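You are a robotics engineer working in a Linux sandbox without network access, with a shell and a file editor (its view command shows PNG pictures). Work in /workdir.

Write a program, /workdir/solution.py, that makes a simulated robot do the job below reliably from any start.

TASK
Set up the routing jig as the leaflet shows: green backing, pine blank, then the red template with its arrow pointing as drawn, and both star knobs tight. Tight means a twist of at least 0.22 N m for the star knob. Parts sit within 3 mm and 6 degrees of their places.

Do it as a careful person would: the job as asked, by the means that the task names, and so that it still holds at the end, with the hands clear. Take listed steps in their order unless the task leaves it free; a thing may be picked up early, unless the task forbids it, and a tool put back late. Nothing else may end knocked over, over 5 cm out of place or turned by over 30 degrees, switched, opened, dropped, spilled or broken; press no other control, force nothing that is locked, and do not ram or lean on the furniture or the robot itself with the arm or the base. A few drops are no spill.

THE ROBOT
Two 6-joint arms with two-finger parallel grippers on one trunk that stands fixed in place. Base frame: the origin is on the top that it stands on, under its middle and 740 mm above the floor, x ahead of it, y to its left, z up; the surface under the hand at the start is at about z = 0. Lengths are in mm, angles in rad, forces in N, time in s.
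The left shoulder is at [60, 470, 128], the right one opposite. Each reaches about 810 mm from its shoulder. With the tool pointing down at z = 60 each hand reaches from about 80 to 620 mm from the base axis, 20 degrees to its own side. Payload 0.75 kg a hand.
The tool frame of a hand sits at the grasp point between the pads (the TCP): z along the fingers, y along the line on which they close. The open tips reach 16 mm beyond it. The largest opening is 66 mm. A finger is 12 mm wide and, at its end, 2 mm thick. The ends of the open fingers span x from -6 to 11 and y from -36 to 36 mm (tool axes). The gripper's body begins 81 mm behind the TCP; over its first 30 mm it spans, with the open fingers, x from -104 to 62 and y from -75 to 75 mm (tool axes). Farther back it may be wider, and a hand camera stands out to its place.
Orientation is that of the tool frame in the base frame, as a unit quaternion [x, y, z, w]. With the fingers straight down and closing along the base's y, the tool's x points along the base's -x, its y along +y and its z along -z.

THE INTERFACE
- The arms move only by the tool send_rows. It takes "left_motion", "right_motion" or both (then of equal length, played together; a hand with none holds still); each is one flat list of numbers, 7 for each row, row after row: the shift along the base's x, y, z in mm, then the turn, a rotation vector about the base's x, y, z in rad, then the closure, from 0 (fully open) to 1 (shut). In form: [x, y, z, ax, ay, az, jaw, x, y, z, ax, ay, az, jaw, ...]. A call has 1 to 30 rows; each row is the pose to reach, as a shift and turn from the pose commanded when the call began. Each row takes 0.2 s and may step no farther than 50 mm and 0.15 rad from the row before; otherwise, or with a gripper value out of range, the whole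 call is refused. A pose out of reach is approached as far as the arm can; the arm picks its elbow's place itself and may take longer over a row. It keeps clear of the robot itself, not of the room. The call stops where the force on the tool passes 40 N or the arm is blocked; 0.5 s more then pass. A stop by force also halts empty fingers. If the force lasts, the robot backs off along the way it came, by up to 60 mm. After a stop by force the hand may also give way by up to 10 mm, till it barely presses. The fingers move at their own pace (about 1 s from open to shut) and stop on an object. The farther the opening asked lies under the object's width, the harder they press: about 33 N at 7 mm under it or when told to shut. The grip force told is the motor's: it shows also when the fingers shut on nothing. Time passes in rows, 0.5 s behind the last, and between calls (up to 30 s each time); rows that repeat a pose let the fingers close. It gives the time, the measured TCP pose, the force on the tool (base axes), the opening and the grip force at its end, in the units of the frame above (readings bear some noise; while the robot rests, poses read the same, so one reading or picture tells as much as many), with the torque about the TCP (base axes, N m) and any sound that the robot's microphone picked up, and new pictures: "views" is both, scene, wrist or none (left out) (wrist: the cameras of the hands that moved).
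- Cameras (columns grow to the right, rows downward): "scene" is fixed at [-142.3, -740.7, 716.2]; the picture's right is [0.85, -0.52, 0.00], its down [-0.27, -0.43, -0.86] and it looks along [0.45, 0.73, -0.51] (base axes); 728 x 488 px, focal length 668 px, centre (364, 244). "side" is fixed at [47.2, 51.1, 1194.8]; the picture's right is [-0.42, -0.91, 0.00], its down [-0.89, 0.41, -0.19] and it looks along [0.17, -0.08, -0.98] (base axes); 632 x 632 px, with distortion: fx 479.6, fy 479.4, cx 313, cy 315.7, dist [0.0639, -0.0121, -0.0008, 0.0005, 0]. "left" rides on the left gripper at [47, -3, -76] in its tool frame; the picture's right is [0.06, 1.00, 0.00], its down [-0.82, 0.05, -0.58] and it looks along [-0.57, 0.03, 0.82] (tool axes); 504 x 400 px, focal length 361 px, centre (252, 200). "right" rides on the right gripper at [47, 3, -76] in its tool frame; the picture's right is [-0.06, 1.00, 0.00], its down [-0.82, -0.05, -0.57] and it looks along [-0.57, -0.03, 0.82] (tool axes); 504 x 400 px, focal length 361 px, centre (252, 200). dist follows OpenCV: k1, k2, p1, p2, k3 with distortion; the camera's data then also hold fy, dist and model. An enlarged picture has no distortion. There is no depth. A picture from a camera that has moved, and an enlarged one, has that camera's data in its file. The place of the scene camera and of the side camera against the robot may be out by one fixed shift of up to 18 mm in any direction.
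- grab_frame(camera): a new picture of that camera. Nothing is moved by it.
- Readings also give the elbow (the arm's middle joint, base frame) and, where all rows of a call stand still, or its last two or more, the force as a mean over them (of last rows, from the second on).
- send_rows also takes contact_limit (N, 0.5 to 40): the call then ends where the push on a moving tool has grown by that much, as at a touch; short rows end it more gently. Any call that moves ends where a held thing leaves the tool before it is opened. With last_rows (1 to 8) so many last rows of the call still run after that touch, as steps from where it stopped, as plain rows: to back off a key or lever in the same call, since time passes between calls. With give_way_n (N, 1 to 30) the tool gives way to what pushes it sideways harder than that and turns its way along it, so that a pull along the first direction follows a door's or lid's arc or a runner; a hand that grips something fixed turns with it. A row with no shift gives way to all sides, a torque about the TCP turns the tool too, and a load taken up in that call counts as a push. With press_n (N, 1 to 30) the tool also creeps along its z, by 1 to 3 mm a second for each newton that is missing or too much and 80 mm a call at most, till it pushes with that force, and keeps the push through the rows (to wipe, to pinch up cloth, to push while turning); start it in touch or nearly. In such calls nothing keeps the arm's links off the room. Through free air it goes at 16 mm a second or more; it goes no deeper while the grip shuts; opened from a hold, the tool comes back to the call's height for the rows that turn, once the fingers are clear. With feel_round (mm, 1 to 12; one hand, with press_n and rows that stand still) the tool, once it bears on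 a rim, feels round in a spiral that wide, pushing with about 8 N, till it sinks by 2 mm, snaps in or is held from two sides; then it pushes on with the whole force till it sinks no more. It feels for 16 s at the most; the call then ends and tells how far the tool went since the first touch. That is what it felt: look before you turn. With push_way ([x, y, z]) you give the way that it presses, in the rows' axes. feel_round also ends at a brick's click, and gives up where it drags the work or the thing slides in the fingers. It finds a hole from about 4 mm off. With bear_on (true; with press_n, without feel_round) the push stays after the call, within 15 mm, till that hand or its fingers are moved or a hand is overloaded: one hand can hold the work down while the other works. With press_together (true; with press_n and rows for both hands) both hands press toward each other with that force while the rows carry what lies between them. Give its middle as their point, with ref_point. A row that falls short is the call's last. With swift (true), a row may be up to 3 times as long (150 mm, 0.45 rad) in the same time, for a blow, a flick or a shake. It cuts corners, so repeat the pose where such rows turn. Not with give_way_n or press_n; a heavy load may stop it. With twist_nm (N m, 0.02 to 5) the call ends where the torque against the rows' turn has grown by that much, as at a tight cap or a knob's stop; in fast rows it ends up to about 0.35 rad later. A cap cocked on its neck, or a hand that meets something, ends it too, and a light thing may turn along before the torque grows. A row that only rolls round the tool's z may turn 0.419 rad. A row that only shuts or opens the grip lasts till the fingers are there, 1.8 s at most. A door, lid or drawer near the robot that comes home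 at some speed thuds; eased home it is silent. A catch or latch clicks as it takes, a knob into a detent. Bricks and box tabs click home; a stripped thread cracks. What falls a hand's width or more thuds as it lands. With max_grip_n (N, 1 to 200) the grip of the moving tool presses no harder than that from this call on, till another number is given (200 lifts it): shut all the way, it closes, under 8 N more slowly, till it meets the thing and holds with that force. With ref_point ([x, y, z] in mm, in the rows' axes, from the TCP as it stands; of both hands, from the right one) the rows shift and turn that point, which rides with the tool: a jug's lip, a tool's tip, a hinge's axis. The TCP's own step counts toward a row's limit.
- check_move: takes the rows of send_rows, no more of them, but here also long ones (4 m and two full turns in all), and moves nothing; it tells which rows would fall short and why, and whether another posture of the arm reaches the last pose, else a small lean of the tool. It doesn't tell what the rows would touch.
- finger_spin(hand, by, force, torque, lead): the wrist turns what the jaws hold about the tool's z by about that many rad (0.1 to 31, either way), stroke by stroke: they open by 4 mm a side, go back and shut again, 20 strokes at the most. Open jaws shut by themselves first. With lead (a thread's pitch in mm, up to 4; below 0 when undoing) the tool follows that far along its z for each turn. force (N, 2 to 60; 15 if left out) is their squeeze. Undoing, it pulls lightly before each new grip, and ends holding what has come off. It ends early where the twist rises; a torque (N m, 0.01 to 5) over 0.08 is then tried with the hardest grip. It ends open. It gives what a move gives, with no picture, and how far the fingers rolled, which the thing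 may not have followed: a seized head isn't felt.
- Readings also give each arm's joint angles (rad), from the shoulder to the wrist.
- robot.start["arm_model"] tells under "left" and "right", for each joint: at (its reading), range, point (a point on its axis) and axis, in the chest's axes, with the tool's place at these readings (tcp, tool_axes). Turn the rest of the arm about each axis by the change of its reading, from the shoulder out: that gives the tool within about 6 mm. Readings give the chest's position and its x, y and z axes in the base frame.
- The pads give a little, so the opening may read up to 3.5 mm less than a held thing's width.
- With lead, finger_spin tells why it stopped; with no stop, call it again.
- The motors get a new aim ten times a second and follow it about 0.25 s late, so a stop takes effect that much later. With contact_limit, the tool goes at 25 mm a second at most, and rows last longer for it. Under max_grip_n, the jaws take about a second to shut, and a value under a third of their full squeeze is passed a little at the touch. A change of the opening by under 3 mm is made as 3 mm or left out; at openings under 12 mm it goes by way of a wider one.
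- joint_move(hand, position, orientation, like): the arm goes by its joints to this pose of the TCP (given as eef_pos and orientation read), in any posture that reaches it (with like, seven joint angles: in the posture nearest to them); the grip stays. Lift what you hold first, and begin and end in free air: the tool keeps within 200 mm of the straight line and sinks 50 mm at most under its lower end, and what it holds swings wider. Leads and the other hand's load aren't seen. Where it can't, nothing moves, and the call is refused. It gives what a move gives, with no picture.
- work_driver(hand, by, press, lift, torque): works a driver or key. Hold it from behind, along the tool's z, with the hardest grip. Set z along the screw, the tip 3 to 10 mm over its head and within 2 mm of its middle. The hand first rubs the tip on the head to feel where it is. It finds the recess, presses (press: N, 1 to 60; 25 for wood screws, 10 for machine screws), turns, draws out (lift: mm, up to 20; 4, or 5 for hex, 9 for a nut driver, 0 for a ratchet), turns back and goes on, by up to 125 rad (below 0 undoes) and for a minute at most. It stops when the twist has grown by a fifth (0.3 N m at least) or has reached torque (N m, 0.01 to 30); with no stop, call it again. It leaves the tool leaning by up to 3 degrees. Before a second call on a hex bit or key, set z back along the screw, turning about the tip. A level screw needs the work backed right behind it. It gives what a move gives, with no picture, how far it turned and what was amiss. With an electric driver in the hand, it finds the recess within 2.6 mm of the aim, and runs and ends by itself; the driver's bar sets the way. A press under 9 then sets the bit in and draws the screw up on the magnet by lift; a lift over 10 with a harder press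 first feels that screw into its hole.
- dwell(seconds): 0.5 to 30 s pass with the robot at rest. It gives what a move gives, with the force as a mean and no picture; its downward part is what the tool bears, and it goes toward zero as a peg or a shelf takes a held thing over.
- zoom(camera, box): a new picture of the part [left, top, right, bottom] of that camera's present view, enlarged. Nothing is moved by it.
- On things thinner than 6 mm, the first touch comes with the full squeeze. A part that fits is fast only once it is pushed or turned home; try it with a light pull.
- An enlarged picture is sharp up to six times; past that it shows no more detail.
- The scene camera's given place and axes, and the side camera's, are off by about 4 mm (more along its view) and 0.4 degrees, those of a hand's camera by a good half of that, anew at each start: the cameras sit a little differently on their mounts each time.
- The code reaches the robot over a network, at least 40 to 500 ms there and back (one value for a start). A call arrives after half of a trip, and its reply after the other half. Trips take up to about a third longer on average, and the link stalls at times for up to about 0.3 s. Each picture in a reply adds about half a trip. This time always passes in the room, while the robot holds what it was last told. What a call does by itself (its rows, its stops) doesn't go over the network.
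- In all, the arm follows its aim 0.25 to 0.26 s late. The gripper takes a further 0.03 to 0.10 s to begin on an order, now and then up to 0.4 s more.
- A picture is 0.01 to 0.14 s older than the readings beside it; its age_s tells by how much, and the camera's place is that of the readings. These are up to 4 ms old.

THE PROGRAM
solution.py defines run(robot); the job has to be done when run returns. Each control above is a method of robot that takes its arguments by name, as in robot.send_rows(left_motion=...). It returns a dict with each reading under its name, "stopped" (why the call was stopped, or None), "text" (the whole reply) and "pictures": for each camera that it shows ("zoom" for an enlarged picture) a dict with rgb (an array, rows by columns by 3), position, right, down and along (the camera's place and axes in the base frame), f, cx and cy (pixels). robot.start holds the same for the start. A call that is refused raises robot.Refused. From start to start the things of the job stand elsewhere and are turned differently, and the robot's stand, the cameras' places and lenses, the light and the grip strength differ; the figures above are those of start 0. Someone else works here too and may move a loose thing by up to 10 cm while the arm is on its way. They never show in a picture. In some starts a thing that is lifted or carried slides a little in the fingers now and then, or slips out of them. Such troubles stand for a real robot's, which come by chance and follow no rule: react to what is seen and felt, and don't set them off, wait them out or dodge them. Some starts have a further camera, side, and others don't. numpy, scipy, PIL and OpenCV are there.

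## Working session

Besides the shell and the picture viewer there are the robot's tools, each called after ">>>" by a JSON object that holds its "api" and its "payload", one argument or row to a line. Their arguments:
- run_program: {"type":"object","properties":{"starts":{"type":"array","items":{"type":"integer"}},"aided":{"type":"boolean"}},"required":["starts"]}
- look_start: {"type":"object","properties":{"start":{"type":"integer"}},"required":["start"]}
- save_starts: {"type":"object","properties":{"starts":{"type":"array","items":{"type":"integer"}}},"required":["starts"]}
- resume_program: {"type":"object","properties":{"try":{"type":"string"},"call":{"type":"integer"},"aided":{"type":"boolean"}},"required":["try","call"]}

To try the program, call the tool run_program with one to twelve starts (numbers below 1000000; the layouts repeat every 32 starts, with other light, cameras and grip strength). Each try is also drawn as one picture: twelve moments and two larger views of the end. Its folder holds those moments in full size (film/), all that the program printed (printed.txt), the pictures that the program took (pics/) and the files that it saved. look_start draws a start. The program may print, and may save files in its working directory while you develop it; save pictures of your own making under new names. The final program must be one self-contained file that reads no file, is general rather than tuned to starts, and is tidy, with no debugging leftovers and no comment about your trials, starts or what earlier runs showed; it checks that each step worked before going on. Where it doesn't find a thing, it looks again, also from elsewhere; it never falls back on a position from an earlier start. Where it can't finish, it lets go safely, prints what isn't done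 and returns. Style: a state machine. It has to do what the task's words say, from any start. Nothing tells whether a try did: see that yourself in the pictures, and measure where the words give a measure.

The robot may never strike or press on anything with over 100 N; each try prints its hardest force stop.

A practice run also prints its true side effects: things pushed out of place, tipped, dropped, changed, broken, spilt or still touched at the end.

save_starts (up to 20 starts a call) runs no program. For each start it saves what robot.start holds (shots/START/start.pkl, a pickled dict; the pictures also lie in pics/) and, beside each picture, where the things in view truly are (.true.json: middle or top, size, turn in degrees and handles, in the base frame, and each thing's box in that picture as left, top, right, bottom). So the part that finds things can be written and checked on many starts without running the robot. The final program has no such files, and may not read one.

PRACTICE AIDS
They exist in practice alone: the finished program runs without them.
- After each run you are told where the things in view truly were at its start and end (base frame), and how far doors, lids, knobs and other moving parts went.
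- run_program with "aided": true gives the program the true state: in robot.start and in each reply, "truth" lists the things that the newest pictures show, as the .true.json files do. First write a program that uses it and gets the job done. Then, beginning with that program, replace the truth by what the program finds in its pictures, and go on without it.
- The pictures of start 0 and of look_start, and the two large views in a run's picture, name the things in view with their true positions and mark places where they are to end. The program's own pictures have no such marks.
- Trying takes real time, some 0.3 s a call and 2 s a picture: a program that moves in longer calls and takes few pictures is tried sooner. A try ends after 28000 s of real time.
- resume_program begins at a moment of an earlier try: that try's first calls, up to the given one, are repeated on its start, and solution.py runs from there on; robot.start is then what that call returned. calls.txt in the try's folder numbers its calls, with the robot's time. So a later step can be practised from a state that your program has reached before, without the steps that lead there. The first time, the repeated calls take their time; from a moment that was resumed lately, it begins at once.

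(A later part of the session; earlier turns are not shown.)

```bash
cd /workdir && cat src/30_view.py src/40_things.py
```

```text
# ----------------------------------------------------------------------------
# Pictures, and fitting a thing's edges to them.
# ----------------------------------------------------------------------------

def finger_hulls(opening):
    """The corners of both fingers and of their carriers, in the tool's frame."""
    finger = np.array([[8.3, 0, 16.1], [8.3, 2.2, 16.1], [-1.5, 0, 16.1], [-1.5, 2.2, 16.1],
                       [22.6, 0, -52], [22.6, 29.5, -52], [-12.9, 0, -52], [-12.9, 29.5, -52]])
    carrier = np.array([[x, y, z] for x, z in ((23, -40), (0, -40), (-12, -52)) for y in (8, 90)])
    return [(hull + [0, opening / 2, 0]) * [1, way, 1] for hull in (finger, carrier) for way in (1, -1)]


def sample(image, pixels):
    """The image's values at an array of (column, row) places."""
    flat = pixels.reshape(-1, pixels.shape[-2], 2).astype(np.float32)
    values = cv2.remap(image, flat, None, cv2.INTER_LINEAR, borderMode=cv2.BORDER_REPLICATE)
    return values.reshape(pixels.shape[:-1] + image.shape[2:])


def tints(rgb):
    """Lightness, redness and yellowness, as logarithms."""
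    r, g, b = np.moveaxis(np.log(rgb + 6.0), -1, 0)
    return np.stack([(r + g + b) / 3, r - g, g - b], -1)


class View:
    """A hand camera's picture and the joint readings at which it was taken."""

    def __init__(self, arm, picture, q, opening=None):
        self.arm, self.q = arm, q
        self.f, self.centre = picture["f"], np.array([picture["cx"], picture["cy"]]) - 0.5
        self.rgb = cv2.GaussianBlur(picture["rgb"].astype(np.float32), (0, 0), 0.7)
        self.free = np.ones(self.rgb.shape[:2], np.uint8)
        if opening is not None:
            self.free = self.without([apply(self.tool, hull) for hull in finger_hulls(opening)], 3)

    @property
    def tool(self):
        return self.arm.chain.forward(self.q + self.arm.offset)

    @property
    def pose(self):
        return self.tool @ self.arm.mount

    def bench_tint(self):
        """The commonest dull colour of the picture."""
        values = tints(self.rgb[::4, ::4][self.free[::4, ::4] > 0])
        values = values[np.abs(values[:, 1:]).max(1) < 0.22]
        grey = np.median(values, axis=0)
        for _ in range(5):
            near = np.argsort(np.abs((values - grey) * [0.1, 1, 1]).sum(1))
            grey = np.median(values[near[:len(near) // 2 + 1]], axis=0)
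        return grey

    def tint(self, rgb):
        """The tints of colours against that of the bench."""
        return tints(rgb) - self.arm.grey

    def project(self, points, camera=None):
        seen = apply(inverse(self.pose if camera is None else camera), points)
        return self.centre + self.f * seen[..., :2] / np.maximum(seen[..., 2:], 1.0)

    def at_height(self, pixels, height):
        """Where the rays through pixels meet a level plane."""
        camera = self.pose
        flat = (np.asarray(pixels, float) - self.centre) / self.f
        rays = flat @ camera[:3, :2].T + camera[:3, 2]
        return camera[:3, 3] + rays * (height - camera[2, 3]) / np.minimum(rays[..., 2:], -0.05)

    def without(self, hulls, margin=2):
        """The mask of free pixels, less those that convex things hide."""
        free, camera = self.free.copy(), self.pose
        for hull in hulls:
            ahead = hull[apply(inverse(camera), hull)[:, 2] > 5]
            if len(ahead) > 2:
                outline = cv2.convexHull(np.round(self.project(ahead, camera)).astype(np.int32))
                cv2.fillConvexPoly(free, outline, 0)
                cv2.polylines(free, [outline], True, 0, 2 * margin)
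        return free

    def shows(self, pixels, free=None):
        free = self.free if free is None else free
        u, v = np.moveaxis(np.round(pixels).astype(int), -1, 0)
        rows, columns = free.shape
        inside = (u > 2) & (u < columns - 3) & (v > 2) & (v < rows - 3)
        return inside & (free[v.clip(0, rows - 1), u.clip(0, columns - 1)] > 0)


OUTLINE, CREASE, HOLE, INLAY = range(4)


class Prism:
    """A flat outline, given as points and outward normals, drawn out along z. Its edges are eased."""

    def __init__(self, outline, low, high, ease=0.0):
        self.points, self.normals = outline
        self.low, self.high, self.ease = low, high, ease
        self.hull = np.vstack([self.points + UP * low, self.points + UP * high])

    def edges(self, eye):
        """Points, directions, outward ways and kinds of the edges that an eye sees."""
        facing = ((eye - self.points) * self.normals).sum(1) > 0
        parts = []
        for z, way in ((self.high, 1), (self.low, -1)):
            cap = (eye[2] - z) * way > 0
            seen = facing | cap
            parts.append((self.points[seen] + UP * z, np.cross(UP, self.normals[seen]), self.normals[seen],
                          np.tile(UP * way, (seen.sum(), 1)), np.where(facing & cap, CREASE, OUTLINE)[seen]))
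        heights = np.arange(self.low + 1.5, self.high - 1, 2.0)
        for i in np.flatnonzero(facing != np.roll(facing, 1)):
            ways = np.tile([UP, self.normals[i], self.normals[i - 1]], (len(heights), 1, 1))
            parts.append(((self.points[i] + self.points[i - 1]) / 2 + heights[:, None] * UP,
                          *np.moveaxis(ways, 1, 0), np.full(len(heights), OUTLINE)))
        points, along, one, other, kinds = map(np.concatenate, zip(*parts))
        across = unit(np.cross(along, points - eye))
        across *= np.where((across * (one + other)).sum(1, keepdims=True) < 0, -1, 1)
        rounding = np.where(kinds[:, None] == CREASE, unit(one + other), across)
        inward = (one + other) / (1 + (one * other).sum(1, keepdims=True))
        return points + self.ease * (rounding - inward), along, np.where(kinds[:, None] == CREASE, one, across), kinds


class Mark:
    """An outline on the face at height z: a hole's rim, or the border of another colour."""

    def __init__(self, outline, z, kind=HOLE, way=1):
        self.points, self.normals = outline
        self.z, self.kind, self.way = z, kind, way

    def edges(self, eye):
        count = len(self.points) if (eye[2] - self.z) * self.way > 0 else 0
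        return (self.points[:count] + UP * self.z, np.cross(UP, self.normals[:count]),
                self.normals[:count], np.full(count, self.kind))


class Pin(Prism):
    """A rod under a thing, which shows only from the side."""

    def edges(self, eye):
        side_on = abs(eye[1]) > 2 * (eye[2] - self.high)
        return tuple(part[:len(part) * int(side_on)] for part in super().edges(eye))


class Lines:
    """Straight stretches of an outline: (start, end, outward way) each."""

    def __init__(self, lines, step=2.0):
        rows = [(point, unit(np.subtract(b, a)), out) for a, b, out in lines
                for point in np.linspace(a, b, round(math.dist(a, b) / step) + 2)[1:-1]]
        self.rows = np.array(rows, float)

    def edges(self, eye):
        return (*np.moveaxis(self.rows, 1, 0), np.full(len(self.rows), OUTLINE))


def circle(radius, x=0.0, y=0.0, count=32):
    angles = np.arange(count) * 2 * math.pi / count
    normals = np.c_[np.cos(angles), np.sin(angles), np.zeros(count)]
    return radius * normals + [x, y, 0], normals


def polygon(corners, step=4.0):
    """Points along the sides of a polygon whose corners run anticlockwise."""
    corners = np.c_[corners, np.zeros(len(corners))]
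    points, normals = [], []
    for a, b in zip(corners, np.roll(corners, -1, 0)):
        count = max(9, round(np.linalg.norm(b - a) / step))
        points.append(np.linspace(a, b, count))
        normals.append(np.tile(unit(np.cross(b - a, UP)), (count, 1)))
    return np.vstack(points), np.vstack(normals)


def rectangle(length, width, step=4.0):
    return polygon(np.array([[1, 1], [-1, 1], [-1, -1], [1, -1]]) * [length / 2, width / 2], step)


class Edges:
    """For each visible edge point of a thing, the colour steps found across it in one view."""

    def __init__(self, kind, place, view, free, spread, widest):
        camera = view.pose
        eye = apply(inverse(place), camera[:3, 3])
        points, along, out, kinds = map(np.concatenate, zip(*[e.edges(eye) for e in kind.edges]))
        to_image = inverse(place) @ camera
        pixels = view.project(points, to_image)
        seen = view.shows(pixels, free)
        self.total, self.count = len(points), int(seen.sum())
        if not self.count:
            return
        points, along, out, kinds, pixels = (v[seen] for v in (points, along, out, kinds, pixels))
        tangent = view.project(points + 0.05 * along, to_image) - pixels
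        self.weight = np.clip(np.linalg.norm(tangent, axis=1) / 0.05, 0.2, 1.0)
        tangent = unit(tangent)
        normal = tangent[:, ::-1] * [1, -1]
        normal *= np.where((normal * (view.project(points + 0.05 * out, to_image) - pixels)).sum(1) < 0, -1, 1)[:, None]
        moves = np.array([view.project(points + 0.01 * axis, to_image) - pixels for axis in np.eye(3)])
        slope = (moves * normal).sum(2).T / 0.01
        self.slope = np.c_[slope, np.cross(points, slope), (slope * out).sum(1) * (kinds == OUTLINE)]
        self.doubt = np.sqrt(((self.slope[:, :6] @ spread) * self.slope[:, :6]).sum(1))
        reach = int(np.clip(2.5 * self.doubt.max() + 2, 3, widest))
        steps = np.arange(-reach - 3, reach + 3.1, 0.5)
        line = pixels[:, None] + steps[:, None] * normal[:, None]
        colours = sum(sample(view.rgb, line + k * tangent[:, None]) for k in (-1.2, 0, 1.2)) / 3
        step = colours[:, 7:-5] - colours[:, 5:-7]
        height = np.linalg.norm(step, axis=2)
        inner, outer = view.tint(colours[:, 1:-11]), view.tint(colours[:, 11:-1])
        like_in, like_out = kind.likeness(inner), kind.likeness(outer)
        fitting = np.choose(kinds[:, None], [
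            (0.1 + 0.9 * like_in) * (1 - 0.6 * like_out),
            0.05 + 0.45 * np.maximum(like_in, like_out),
            (0.1 + 0.9 * like_out) * np.where(step.sum(2) > 0, 1, 0.8 * (1 - like_in)),
            np.clip(inner[..., 2] - outer[..., 2], 0, 0.3) / 0.3])
        contrast = height / (0.05 * colours[:, 6:-6].sum(2) / 3 + 4)
        value = (fitting * contrast ** 2 / (1 + contrast ** 2) * view.shows(line[:, 6:-6], free))[:, 1:-1]
        before, top, after = height[:, :-2], height[:, 1:-1], height[:, 2:]
        value *= (top >= before) & (top > after)
        exact = steps[7:-7] + 0.25 * (after - before) / np.maximum(2 * top - before - after, 1e-6)
        best = np.argsort(-value, axis=1)[:, :5]
        self.offsets = np.take_along_axis(exact, best, 1)
        self.values = np.take_along_axis(value, best, 1)
        self.pixels, self.normal, self.kinds = pixels, normal, kinds


class Fit:
    """The pose at which a thing's edges best match some views, near an expected pose.

    spread is the covariance of that pose, as a shift and turn in the thing's own frame.
    Light makes an outline look a little wider or narrower: that is a seventh unknown.
    """

    SWELL = 0.25

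    def __init__(self, kind, expected, spread, views, hulls=(), tries=24, widest=30):
        self.pose, self.spread, self.information = expected, spread, np.zeros((6, 6))
        self.support, self.seen, self.merit = 0.0, 0.0, -1e9
        masks = [view.without(hulls) for view in views]
        prior = np.eye(7) / self.SWELL ** 2
        prior[:6, :6] = np.linalg.inv(spread)
        draws = np.random.default_rng(0).standard_normal((tries, 7)) @ np.linalg.cholesky(np.linalg.inv(prior)).T
        for scale in (1.0, 0.3, 0.05):
            found = [Edges(kind, self.pose, view, free, spread * scale ** 2, widest)
                     for view, free in zip(views, masks)]
            found = [e for e in found if e.count]
            if sum(e.count for e in found) < 12:
                return
            slope, offsets, values, weight, wide = (
                np.concatenate([getattr(e, name) for e in found])
                for name in ("slope", "offsets", "values", "weight", "doubt"))
            here = np.r_[six_of(inverse(expected) @ self.pose), 0]
            moves = np.vstack([np.zeros(7), draws[:int(tries * scale ** 2)] * scale])
            for width in np.geomspace(max(min(np.median(wide), widest / 2) * 0.6, 0.8), 0.6, 9):
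                misses = offsets - (moves @ slope.T)[..., None]
                share = values * np.exp(-0.5 * (misses / width) ** 2)
                match = share.sum(2)
                share *= (weight / (match + 0.08))[..., None] / (width ** 2 + 0.3)
                information = np.einsum("tn,ni,nj->tij", share.sum(2), slope, slope, optimize=True)
                pull = (share * misses).sum(2) @ slope - (moves + here) @ prior
                moves += np.linalg.solve(information + prior, pull[..., None])[..., 0]
            stray = (((moves + here) @ prior) * (moves + here)).sum(1)
            best = int(np.argmax(np.log1p(match / 0.15) @ weight - stray))
            self.pose = self.pose @ nudge(moves[best, :6])
        self.spread = np.linalg.inv(information[best] + prior)[:6, :6]
        self.information = np.linalg.inv(self.spread) - prior[:6, :6]
        self.support = float(np.average(match[best] > 0.12, weights=weight))
        self.seen = sum(e.count / e.total for e in found)
        self.merit = float(weight @ (np.minimum(match[best], 0.5) - 0.15) - stray[best] / 4)


def spread_of(*deviations):
    """A covariance from three deviations in mm and three in degrees."""
    return np.diag(np.r_[deviations[:3], np.radians(deviations[3:])] ** 2)

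# ----------------------------------------------------------------------------
# The things of the job. A thing's frame is at the middle of its top face.
# ----------------------------------------------------------------------------

def rise(value, low, high):
    return np.clip((value - low) / (high - low), 0, 1)


def dull(t):
    return 1 - rise(np.hypot(t[..., 1], t[..., 2]), 0.12, 0.22)


def pale_wood(t):
    return (rise(t[..., 1] + t[..., 2], 0.2, 0.33) * rise(t[..., 2] - t[..., 1], -0.03, 0.04)
            * (1 - rise(t[..., 2], 0.5, 0.7)))


def dark_wood(t):
    return rise(t[..., 1], 0.13, 0.21) * rise(t[..., 1] - t[..., 2], -0.04, 0.02) * (1 - rise(t[..., 1], 0.45, 0.6))


def red(t):
    return rise(t[..., 1] - t[..., 2], 0.2, 0.45)


def green(t):
    return rise(-t[..., 1], 0.1, 0.22)


def brass(t):
    return rise(t[..., 2] - t[..., 1], 0.14, 0.3) * rise(t[..., 2], 0.3, 0.45) * rise(t[..., 1], -0.15, -0.05)


def white(t):
    return dull(t) * rise(t[..., 0], -0.3, 0.3)


def steel(t):
    return dull(t) * (0.6 + 0.4 * rise(np.abs(t[..., 0]), 0.1, 0.4))


def black(t):
    return dull(t) * (1 - rise(t[..., 0], -0.6, 0.1))


def star():
    angles = np.arange(60) * 2 * math.pi / 60
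    radii = 15.8 + 1.6 * np.cos(6 * angles)
    points = np.c_[radii * np.cos(angles), radii * np.sin(angles), np.zeros(60)]
    return points, unit(np.cross(np.roll(points, -1, 0) - np.roll(points, 1, 0), UP))


def block(length, width, low, high, x=0.0, y=0.0):
    """A solid for clearance checks: its frame, its half sizes and whether it is round."""
    return pose([x, y, (low + high) / 2]), np.array([length, width, high - low]) / 2, False


def rod(radius, low, high, x=0.0, y=0.0):
    return pose([x, y, (low + high) / 2]), np.array([radius, radius, (high - low) / 2]), True


def skin(half, is_round, step=14.0):
    """Points along the rims of a solid, at several heights."""
    rim = circle(half[0], count=12)[0] if is_round else rectangle(2 * half[0], 2 * half[1], step)[0]
    return np.vstack([rim + UP * z for z in np.linspace(-half[2], half[2], 2 + int(half[2] / 15))])


class Kind:
    """What one sort of thing looks like and how much room it takes."""

    def __init__(self, name, size, likeness, edges=None, solids=None):
        self.name, self.size, self.likeness = name, np.array(size, float), likeness
        length, width, self.height = size
        self.edges = edges or [Prism(rectangle(length, width), -self.height, 0)]
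        self.solids = solids or [block(length, width, -self.height, 0)]
        self.round = self.solids[0][2]
        self.middle = np.array([0, 0, -self.height / 2])
        self.hulls = [apply(frame, skin(half, is_round)) for frame, half, is_round in self.solids]
        self.points = np.vstack(self.hulls)


BASE_HEIGHT = 18.0
STUD_HEIGHT = 57.0
PIN_HOLES = [(38.4, 60.0), (38.4, -60.0)]
PEG_HOLES = [(-35.2, 45.0), (-35.2, -45.0)]
STUDS = [(0.0, 80.0), (0.0, -80.0)]
ARROW = [(-52, -7), (20, -7), (20, -18), (54, 0), (20, 18), (20, 7), (-52, 7)]

BASE = Kind("base", (140, 250, 18), pale_wood,
            [Prism(rectangle(140, 250, 6), -18, 0)]
            + [Mark(circle(4.25, *hole, 20), -0.6) for hole in PIN_HOLES]
            + [Mark(circle(6.3, *hole, 24), -0.6) for hole in PEG_HOLES],
            [block(140, 250, -18, 0)] + [rod(3, 0, STUD_HEIGHT, *stud) for stud in STUDS])
FENCE = Kind("fence", (160, 20, 35), steel,
             [Prism(rectangle(160, 20), -24, 0, 0.9)] + [Pin(circle(4, x, 0, 12), -34.5, -25) for x in (60, -60)],
             [block(160, 20, -24, 0), rod(4, -35, -24, 60), rod(4, -35, -24, -60)])
PEG = Kind("peg", (12, 12, 40), brass, [Prism(circle(6), -39, -1)], [rod(6, -40, 0)])
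BACKING = Kind("backing", (150, 56, 12), green)
BLANK = Kind("blank", (150, 56, 19), pale_wood)
TEMPLATE = Kind("template", (192, 54, 8), red,
                [Prism(rectangle(192, 54), -8, 0), Mark(polygon(ARROW, 3), 0)]
                + [Mark(circle(3.4, x, 0, 16), -0.3) for x in (80, -80)])
COLLAR = Kind("collar", (22, 22, 10), white,
              [Prism(circle(11, count=40), -10, 0), Mark(circle(3.3, count=20), 0)], [rod(11, -10, 0)])
KNOB = Kind("knob", (35, 31, 24), black,
            [Mark(star(), 0, OUTLINE), Mark(circle(5.5), 0, INLAY)], [rod(17.5, -14, 0), rod(10, -24, -14)])
HOLDER = Kind("holder", (180, 94, 20), dark_wood)
LEAFLET = Kind("leaflet", (297, 420, 1), white, [Mark(rectangle(297, 420, 8), 0, OUTLINE)],
               [block(357, 420, -110, 0, -30)])
REST = Kind("template rest", (124, 50, 12), dark_wood)
FINGERS = Kind("fingers", (10, 70, 70), black, [Lines([
    (np.multiply(a, [1, way, 1]), np.multiply(b, [1, way, 1]), np.multiply(out, [1, way, 1]))
    for way in (1, -1) for a, b, out in (((8.3, 35.2, 16), (18, 53.7, -30), (1, 0, 0)),
                                         ((8.3, 33, 16), (-1.5, 33, 16.2), (0, -1, 0)),
                                         ((-1.5, 33, 16.2), (-10.9, 33, -40), (0, -1, 0)))], 1.2)])


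class Solids:
    """A set of boxes and rods, placed in the room."""

    def __init__(self, placed):
        """placed: (pose, solids) pairs."""
        rows = [(inverse(place @ frame), half, is_round) for place, solids in placed
                for frame, half, is_round in solids]
        self.backs, self.halves, self.round = map(np.array, zip(*rows))

    def distance(self, points):
        """From each point to the nearest solid; below 0 inside one."""
        local = np.abs(points @ self.backs[:, :3, :3].transpose(0, 2, 1) + self.backs[:, None, :3, 3])
        local[self.round, :, 0] = np.hypot(local[self.round, :, 0], local[self.round, :, 1])
        local[self.round, :, 1] = -1e3
        beyond = local - self.halves[:, None]
        outside = np.maximum(beyond, 0)
        return (np.sqrt(np.einsum("ijk,ijk->ij", outside, outside)) + np.minimum(beyond.max(2), 0)).min(0)

    def above_bench(self):
        """The same without the first solid, which is the bench itself."""
        rest = copy.copy(self)
        rest.backs, rest.halves, rest.round = self.backs[1:], self.halves[1:], self.round[1:]
        return rest

    def hide(self, eye, point):
        return self.distance(np.linspace(eye, point, 60)).min() < -1
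```

```bash
cd /workdir && cat src/50_find.py src/55_detect.py
```

```text
# ----------------------------------------------------------------------------
# Finding the base, and calibrating the arms on it.
# ----------------------------------------------------------------------------

CELL = 2.0
BENCH = np.stack(np.meshgrid(np.arange(-60, 660, CELL), np.arange(-300, 720, CELL)), -1)


def overhead(views, height, value):
    """The mean over views of some value of their pixels, on a level plane; and how many saw it."""
    points = np.dstack([BENCH, np.full(BENCH.shape[:2], height)])
    total, count = np.zeros((2,) + BENCH.shape[:2], np.float32)
    for view in views:
        pixels = view.project(points)
        seen = view.shows(pixels) & (np.linalg.norm(points - view.pose[:3, 3], axis=2) < 750)
        total += seen * sample(value(view).astype(np.float32), pixels)
        count += seen
    return total / np.maximum(count, 1), count


def stencil(length, width, yaw, rim):
    """A filter that takes the mean inside a turned rectangle, less the mean in a rim round it."""
    half = int(math.hypot(length + 2 * rim, width + 2 * rim) / 2 / CELL) + 1
    x, y = np.meshgrid(*[np.arange(-half, half + 1) * CELL] * 2)
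    c, s = math.cos(yaw), math.sin(yaw)
    outside = np.maximum(np.abs(c * x + s * y) - length / 2, np.abs(c * y - s * x) - width / 2)
    inner, outer = outside < 0, (outside > 0) & (outside < rim)
    return (inner / inner.sum() - outer / outer.sum()).astype(np.float32)


def best_rectangles(image, length, width, yaws, count, rim=10.0):
    """The places and turns at which a rectangle stands out best in an overhead image."""
    scores = np.array([cv2.filter2D(image, -1, stencil(length, width, yaw, rim)) for yaw in yaws])
    best, turn = scores.max(0), scores.argmax(0)
    rows, columns = np.nonzero(best == cv2.dilate(best, np.ones((15, 15))))
    order = np.argsort(-best[rows, columns])[:count]
    return [(best[r, c], BENCH[r, c], yaws[turn[r, c]]) for r, c in zip(rows[order], columns[order])]


def carried(m):
    """Turns a small shift and turn in a child frame m into the same in its parent."""
    r, (x, y, z) = m[:3, :3], m[:3, 3]
    cross = np.array([[0, -z, y], [z, 0, -x], [-y, x, 0]])
    return np.block([[r, cross @ r], [np.zeros((3, 3)), r]])


def learn_camera(arm, shots):
    """From pictures with the fingers open, learn the camera's colour cast and its place on the hand."""
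    arm.grey = np.median([View(arm, picture, q, FULL_OPENING).bench_tint() for picture, q in shots], axis=0)
    blend = View(arm, {**shots[0][0], "rgb": np.mean([picture["rgb"] for picture, _ in shots], axis=0)}, arm.q)
    fit = Fit(FINGERS, blend.tool, spread_of(2.2, 2.2, 2.2, 0.25, 0.25, 0.25), [blend], tries=60)
    if fit.support > 0.6:
        arm.mount = arm.first_mount = inverse(fit.pose) @ blend.pose
    return [View(arm, picture, q, FULL_OPENING) for picture, q in shots]


class Calibration:
    """The joints' offsets, the cameras' mounts and the base's place, from sightings of the base."""

    DOUBT = np.r_[np.tile([0.04] * 6 + [0.6] * 3 + [0.004] * 3, 2), 25, 25, 0.005]
    JITTER = spread_of(0.15, 0.15, 0.15, 0.05, 0.05, 0.05)

    def __init__(self, arms, place):
        self.arms, self.first_place = arms, place
        self.values, self.spread = np.zeros(27), np.diag(self.DOUBT ** 2)
        self.sightings = {}
        self.adopt(self.values)

    def adopt(self, values):
        for arm, own in zip(self.arms, (values[:12], values[12:24])):
            arm.offset, arm.mount = own[:6].copy(), arm.first_mount @ nudge(own[6:])
        self.base = pose([*(self.first_place + values[24:26]), BASE_HEIGHT], rot_z(values[26]))

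    def jitter(self, view):
        """How much one view's own reading errors blur the base's pose."""
        carry = carried(inverse(self.base) @ view.tool)
        return carry @ self.JITTER @ carry.T

    def slopes(self, views):
        """How the base, as each view should see it, moves with each value."""
        back = [inverse(self.base) @ view.pose for view in views]
        slopes = np.zeros((len(views), 6, 27))
        for i, step in enumerate(np.diag(self.DOUBT) * 0.01):
            self.adopt(self.values + step)
            for k, view in enumerate(views):
                if i > 23 or view.arm is self.arms[i // 12]:
                    slopes[k, :, i] = six_of(back[k] @ inverse(view.pose) @ self.base) / step[i]
        self.adopt(self.values)
        return slopes

    def sight(self, view, hulls=()):
        """Fit the base in a view, and keep the result if it is a good one."""
        slope = self.slopes([view])[0]
        spread = 2 * slope @ self.spread @ slope.T + 9 * self.jitter(view)
        fit = Fit(BASE, self.base, spread, [view], hulls, tries=60, widest=45)
        self.sightings.pop(view, None)
        if fit.seen > 0.15 and fit.support > 0.6:
            blurred = np.linalg.solve(np.eye(6) + fit.information @ self.jitter(view), fit.information)
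            self.sightings[view] = (inverse(fit.pose) @ view.pose, (blurred + blurred.T) / 2)
        return fit

    def misfit(self, view):
        seen, information = self.sightings[view]
        miss = six_of(seen @ inverse(view.pose) @ self.base)
        return miss, miss @ information @ miss

    def solve(self, rounds=4):
        views = list(self.sightings)
        for turn in range(rounds):
            normal, pull = np.diag(self.DOUBT ** -2.0), -self.values / self.DOUBT ** 2
            for view, slope in zip(views, self.slopes(views)):
                miss, size = self.misfit(view)
                trust = 1.0 if turn == 0 and rounds > 1 else 1 / (1 + size / 30)
                weighted = trust * slope.T @ self.sightings[view][1]
                normal += weighted @ slope
                pull -= weighted @ miss
            self.spread = np.linalg.inv(normal)
            self.values = self.values + self.spread @ pull
            self.adopt(self.values)

    def learn(self, views):
        """Take in views, those that show most of the base first."""
        def share(view):
            return view.shows(view.project(apply(self.base, BASE.edges[0].hull))).mean()

        for view in sorted(views, key=share, reverse=True):
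            self.sight(view)
            self.solve()
        for view in views:
            self.sight(view)
        self.solve()


def rough_base(views):
    wood, _ = overhead(views, BASE_HEIGHT, lambda view: pale_wood(view.tint(view.rgb)))
    return best_rectangles(wood * (BENCH[..., 1] > -50), 140, 250, [0.0], 1, rim=25)[0][:2]

# ----------------------------------------------------------------------------
# Finding the loose things: guesses from colour, each then tried by its edges.
# ----------------------------------------------------------------------------

RESTING = spread_of(3, 3, 2, 1.5, 1.5, 3)
LEANING = spread_of(4, 4, 6, 6, 6, 4)


def blobs(view, mask, height, least, most):
    """The pixels of each blob whose size, at this height, lies between two areas in square mm."""
    count, labels, stats, middles = cv2.connectedComponentsWithStats((mask & (view.free > 0)).astype(np.uint8))
    for i in range(1, count):
        away = np.linalg.norm(view.at_height(middles[i], height) - view.pose[:3, 3])
        if away < 650 and least < stats[i, cv2.CC_STAT_AREA] * (away / view.f) ** 2 < most:
            yield np.argwhere(labels == i)[:, ::-1].astype(float)


def lying(kind, middle, heading):
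    """The pose of a round thing that lies on its side, its top toward the heading."""
    turn = rot_z(heading) @ rot_y(math.pi / 2)
    return pose(middle - turn @ kind.middle, turn)


def peg_guesses(view, floor):
    for pixels in blobs(view, brass(view.tint(view.rgb)) > 0.5, floor + 15, 70, 900):
        yield pose(view.at_height(pixels.mean(0), floor + 20) + UP * 20), spread_of(2, 2, 1.5, 2, 2, 1)
        ground = view.at_height(pixels, floor + 6)
        way = np.linalg.eigh(np.cov(ground.T))[1][:, -1]
        yield lying(PEG, ground.mean(0), math.atan2(way[1], way[0])), spread_of(1.5, 2, 2, 6, 2, 1)
        yield pose(view.at_height(pixels.mean(0), floor + 20) + UP * 20), spread_of(8, 8, 3, 20, 20, 1)


def knob_guesses(view, floor):
    tint = view.tint(view.rgb)
    for pixels in blobs(view, tint[..., 2] - np.maximum(tint[..., 1], 0) * 0.5 > 0.25, floor + 24, 35, 220):
        for yaw in (0, rad(20), rad(40)):
            yield pose(view.at_height(pixels.mean(0), floor + 24), rot_z(yaw)), spread_of(1.5, 1.5, 1.5, 2, 2, 10)


def collar_guesses(view, floor):
    tint = view.tint(view.rgb)
    size = int(30 * view.f / view.pose[2, 3]) | 1
    light = cv2.morphologyEx(tint[..., 0].astype(np.float32), cv2.MORPH_TOPHAT, np.ones((size, size)))
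    mask = cv2.morphologyEx(((light > 0.3) & (dull(tint) > 0.5)).astype(np.uint8), cv2.MORPH_OPEN, np.ones((3, 3)))
    for pixels in blobs(view, mask > 0, floor + 10, 130, 620):
        yield pose(view.at_height(pixels.mean(0), floor + 10)), spread_of(2.5, 2.5, 1.5, 2, 2, 1)


def bar_guesses(kind, views, top):
    """Guesses for a long thing whose top is at about this height."""
    def value(view):
        tint = view.tint(view.rgb)
        if kind is FENCE:
            return np.clip(tint[..., 0], -0.4, 0.7) * dull(tint) - 0.3 * (1 - dull(tint))
        return kind.likeness(tint) - 0.3

    image = overhead(views, top, value)[0]
    for _, place, yaw in best_rectangles(image, *kind.size[:2], np.radians(np.arange(0, 180, 4)), 3 + 3 * (kind is FENCE)):
        for turn in (0, math.pi)[:1 + (kind is TEMPLATE)]:
            yield pose([*place, top], rot_z(yaw + turn))


def guesses(kind, views, floor):
    """Poses and spreads to try, for a thing that rests on a surface at this height."""
    if kind.round:
        finder = {PEG: peg_guesses, KNOB: knob_guesses, COLLAR: collar_guesses}[kind]
        return [guess for view in views for guess in finder(view, floor)]
    if kind is not FENCE:
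        return [(place, LEANING if floor else RESTING) for place in bar_guesses(kind, views, floor + kind.height)]
    standing = [(place, spread_of(3, 3, 5, 3, 3, 3)) for place in bar_guesses(kind, views, floor + 39)]
    return standing + [(place @ pose([0, 12 * way, -10], rot_x(-way * math.pi / 2)), spread_of(3, 2, 3, 2, 3, 2))
                       for place in bar_guesses(kind, views, floor + 20) for way in (1, -1)]


def facing_views(kind, place, views, solids):
    """The nearest of the views that see a place."""
    middle = apply(place, kind.middle)
    ends = apply(place, kind.middle + np.outer([-0.4, 0, 0.4], [kind.size[0], 0, 0]))
    good = [view for view in views
            if view.shows(view.project(ends)).any() and not solids.hide(view.pose[:3, 3], middle + UP * 4)]
    return sorted(good, key=lambda view: np.linalg.norm(view.pose[:3, 3] - middle))[:4]


def detect(kind, views, solids, floors):
    """The places where a kind of thing shows in the views, the surest first."""
    tried, fits = [], []
    for place, spread in (guess for floor in floors for guess in guesses(kind, views, floor)):
        if any(np.array_equal(spread, other_spread) and np.abs(place - other)[:3, 3].max() < 4
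               and np.abs(place - other)[:3, :3].max() < 0.15 for other, other_spread in tried):
            continue
        tried.append((place, spread))
        seeing = facing_views(kind, place, views, solids)
        fit = Fit(kind, place, spread, seeing) if seeing else None
        if fit and fit.support > 0.55 and fit.seen > 0.4 and fit.merit > 5:
            if solids.distance(apply(fit.pose, [kind.middle]))[0] > 1:
                fits.append(fit)
    found = []
    for fit in sorted(fits, key=lambda fit: -fit.merit):
        taken = Solids([(other.pose, kind.solids) for other in found]) if found else None
        if not taken or taken.distance(apply(fit.pose, [kind.middle]))[0] > kind.size[1] / 4:
            found.append(fit)
    return found


def find_leaflet(base, views):
    """The leaflet stands behind the base and leans back; it may stand to either side."""
    fits = [Fit(LEAFLET, base @ pose([155, y, -13.5], rot_y(rad(-60.7))) @ pose([148.5, 0, 0]),
                spread_of(4, 15, 8, 2, 0.5, 1.5), views) for y in range(-120, 121, 30)]
    return max(fits, key=lambda fit: fit.merit)
```

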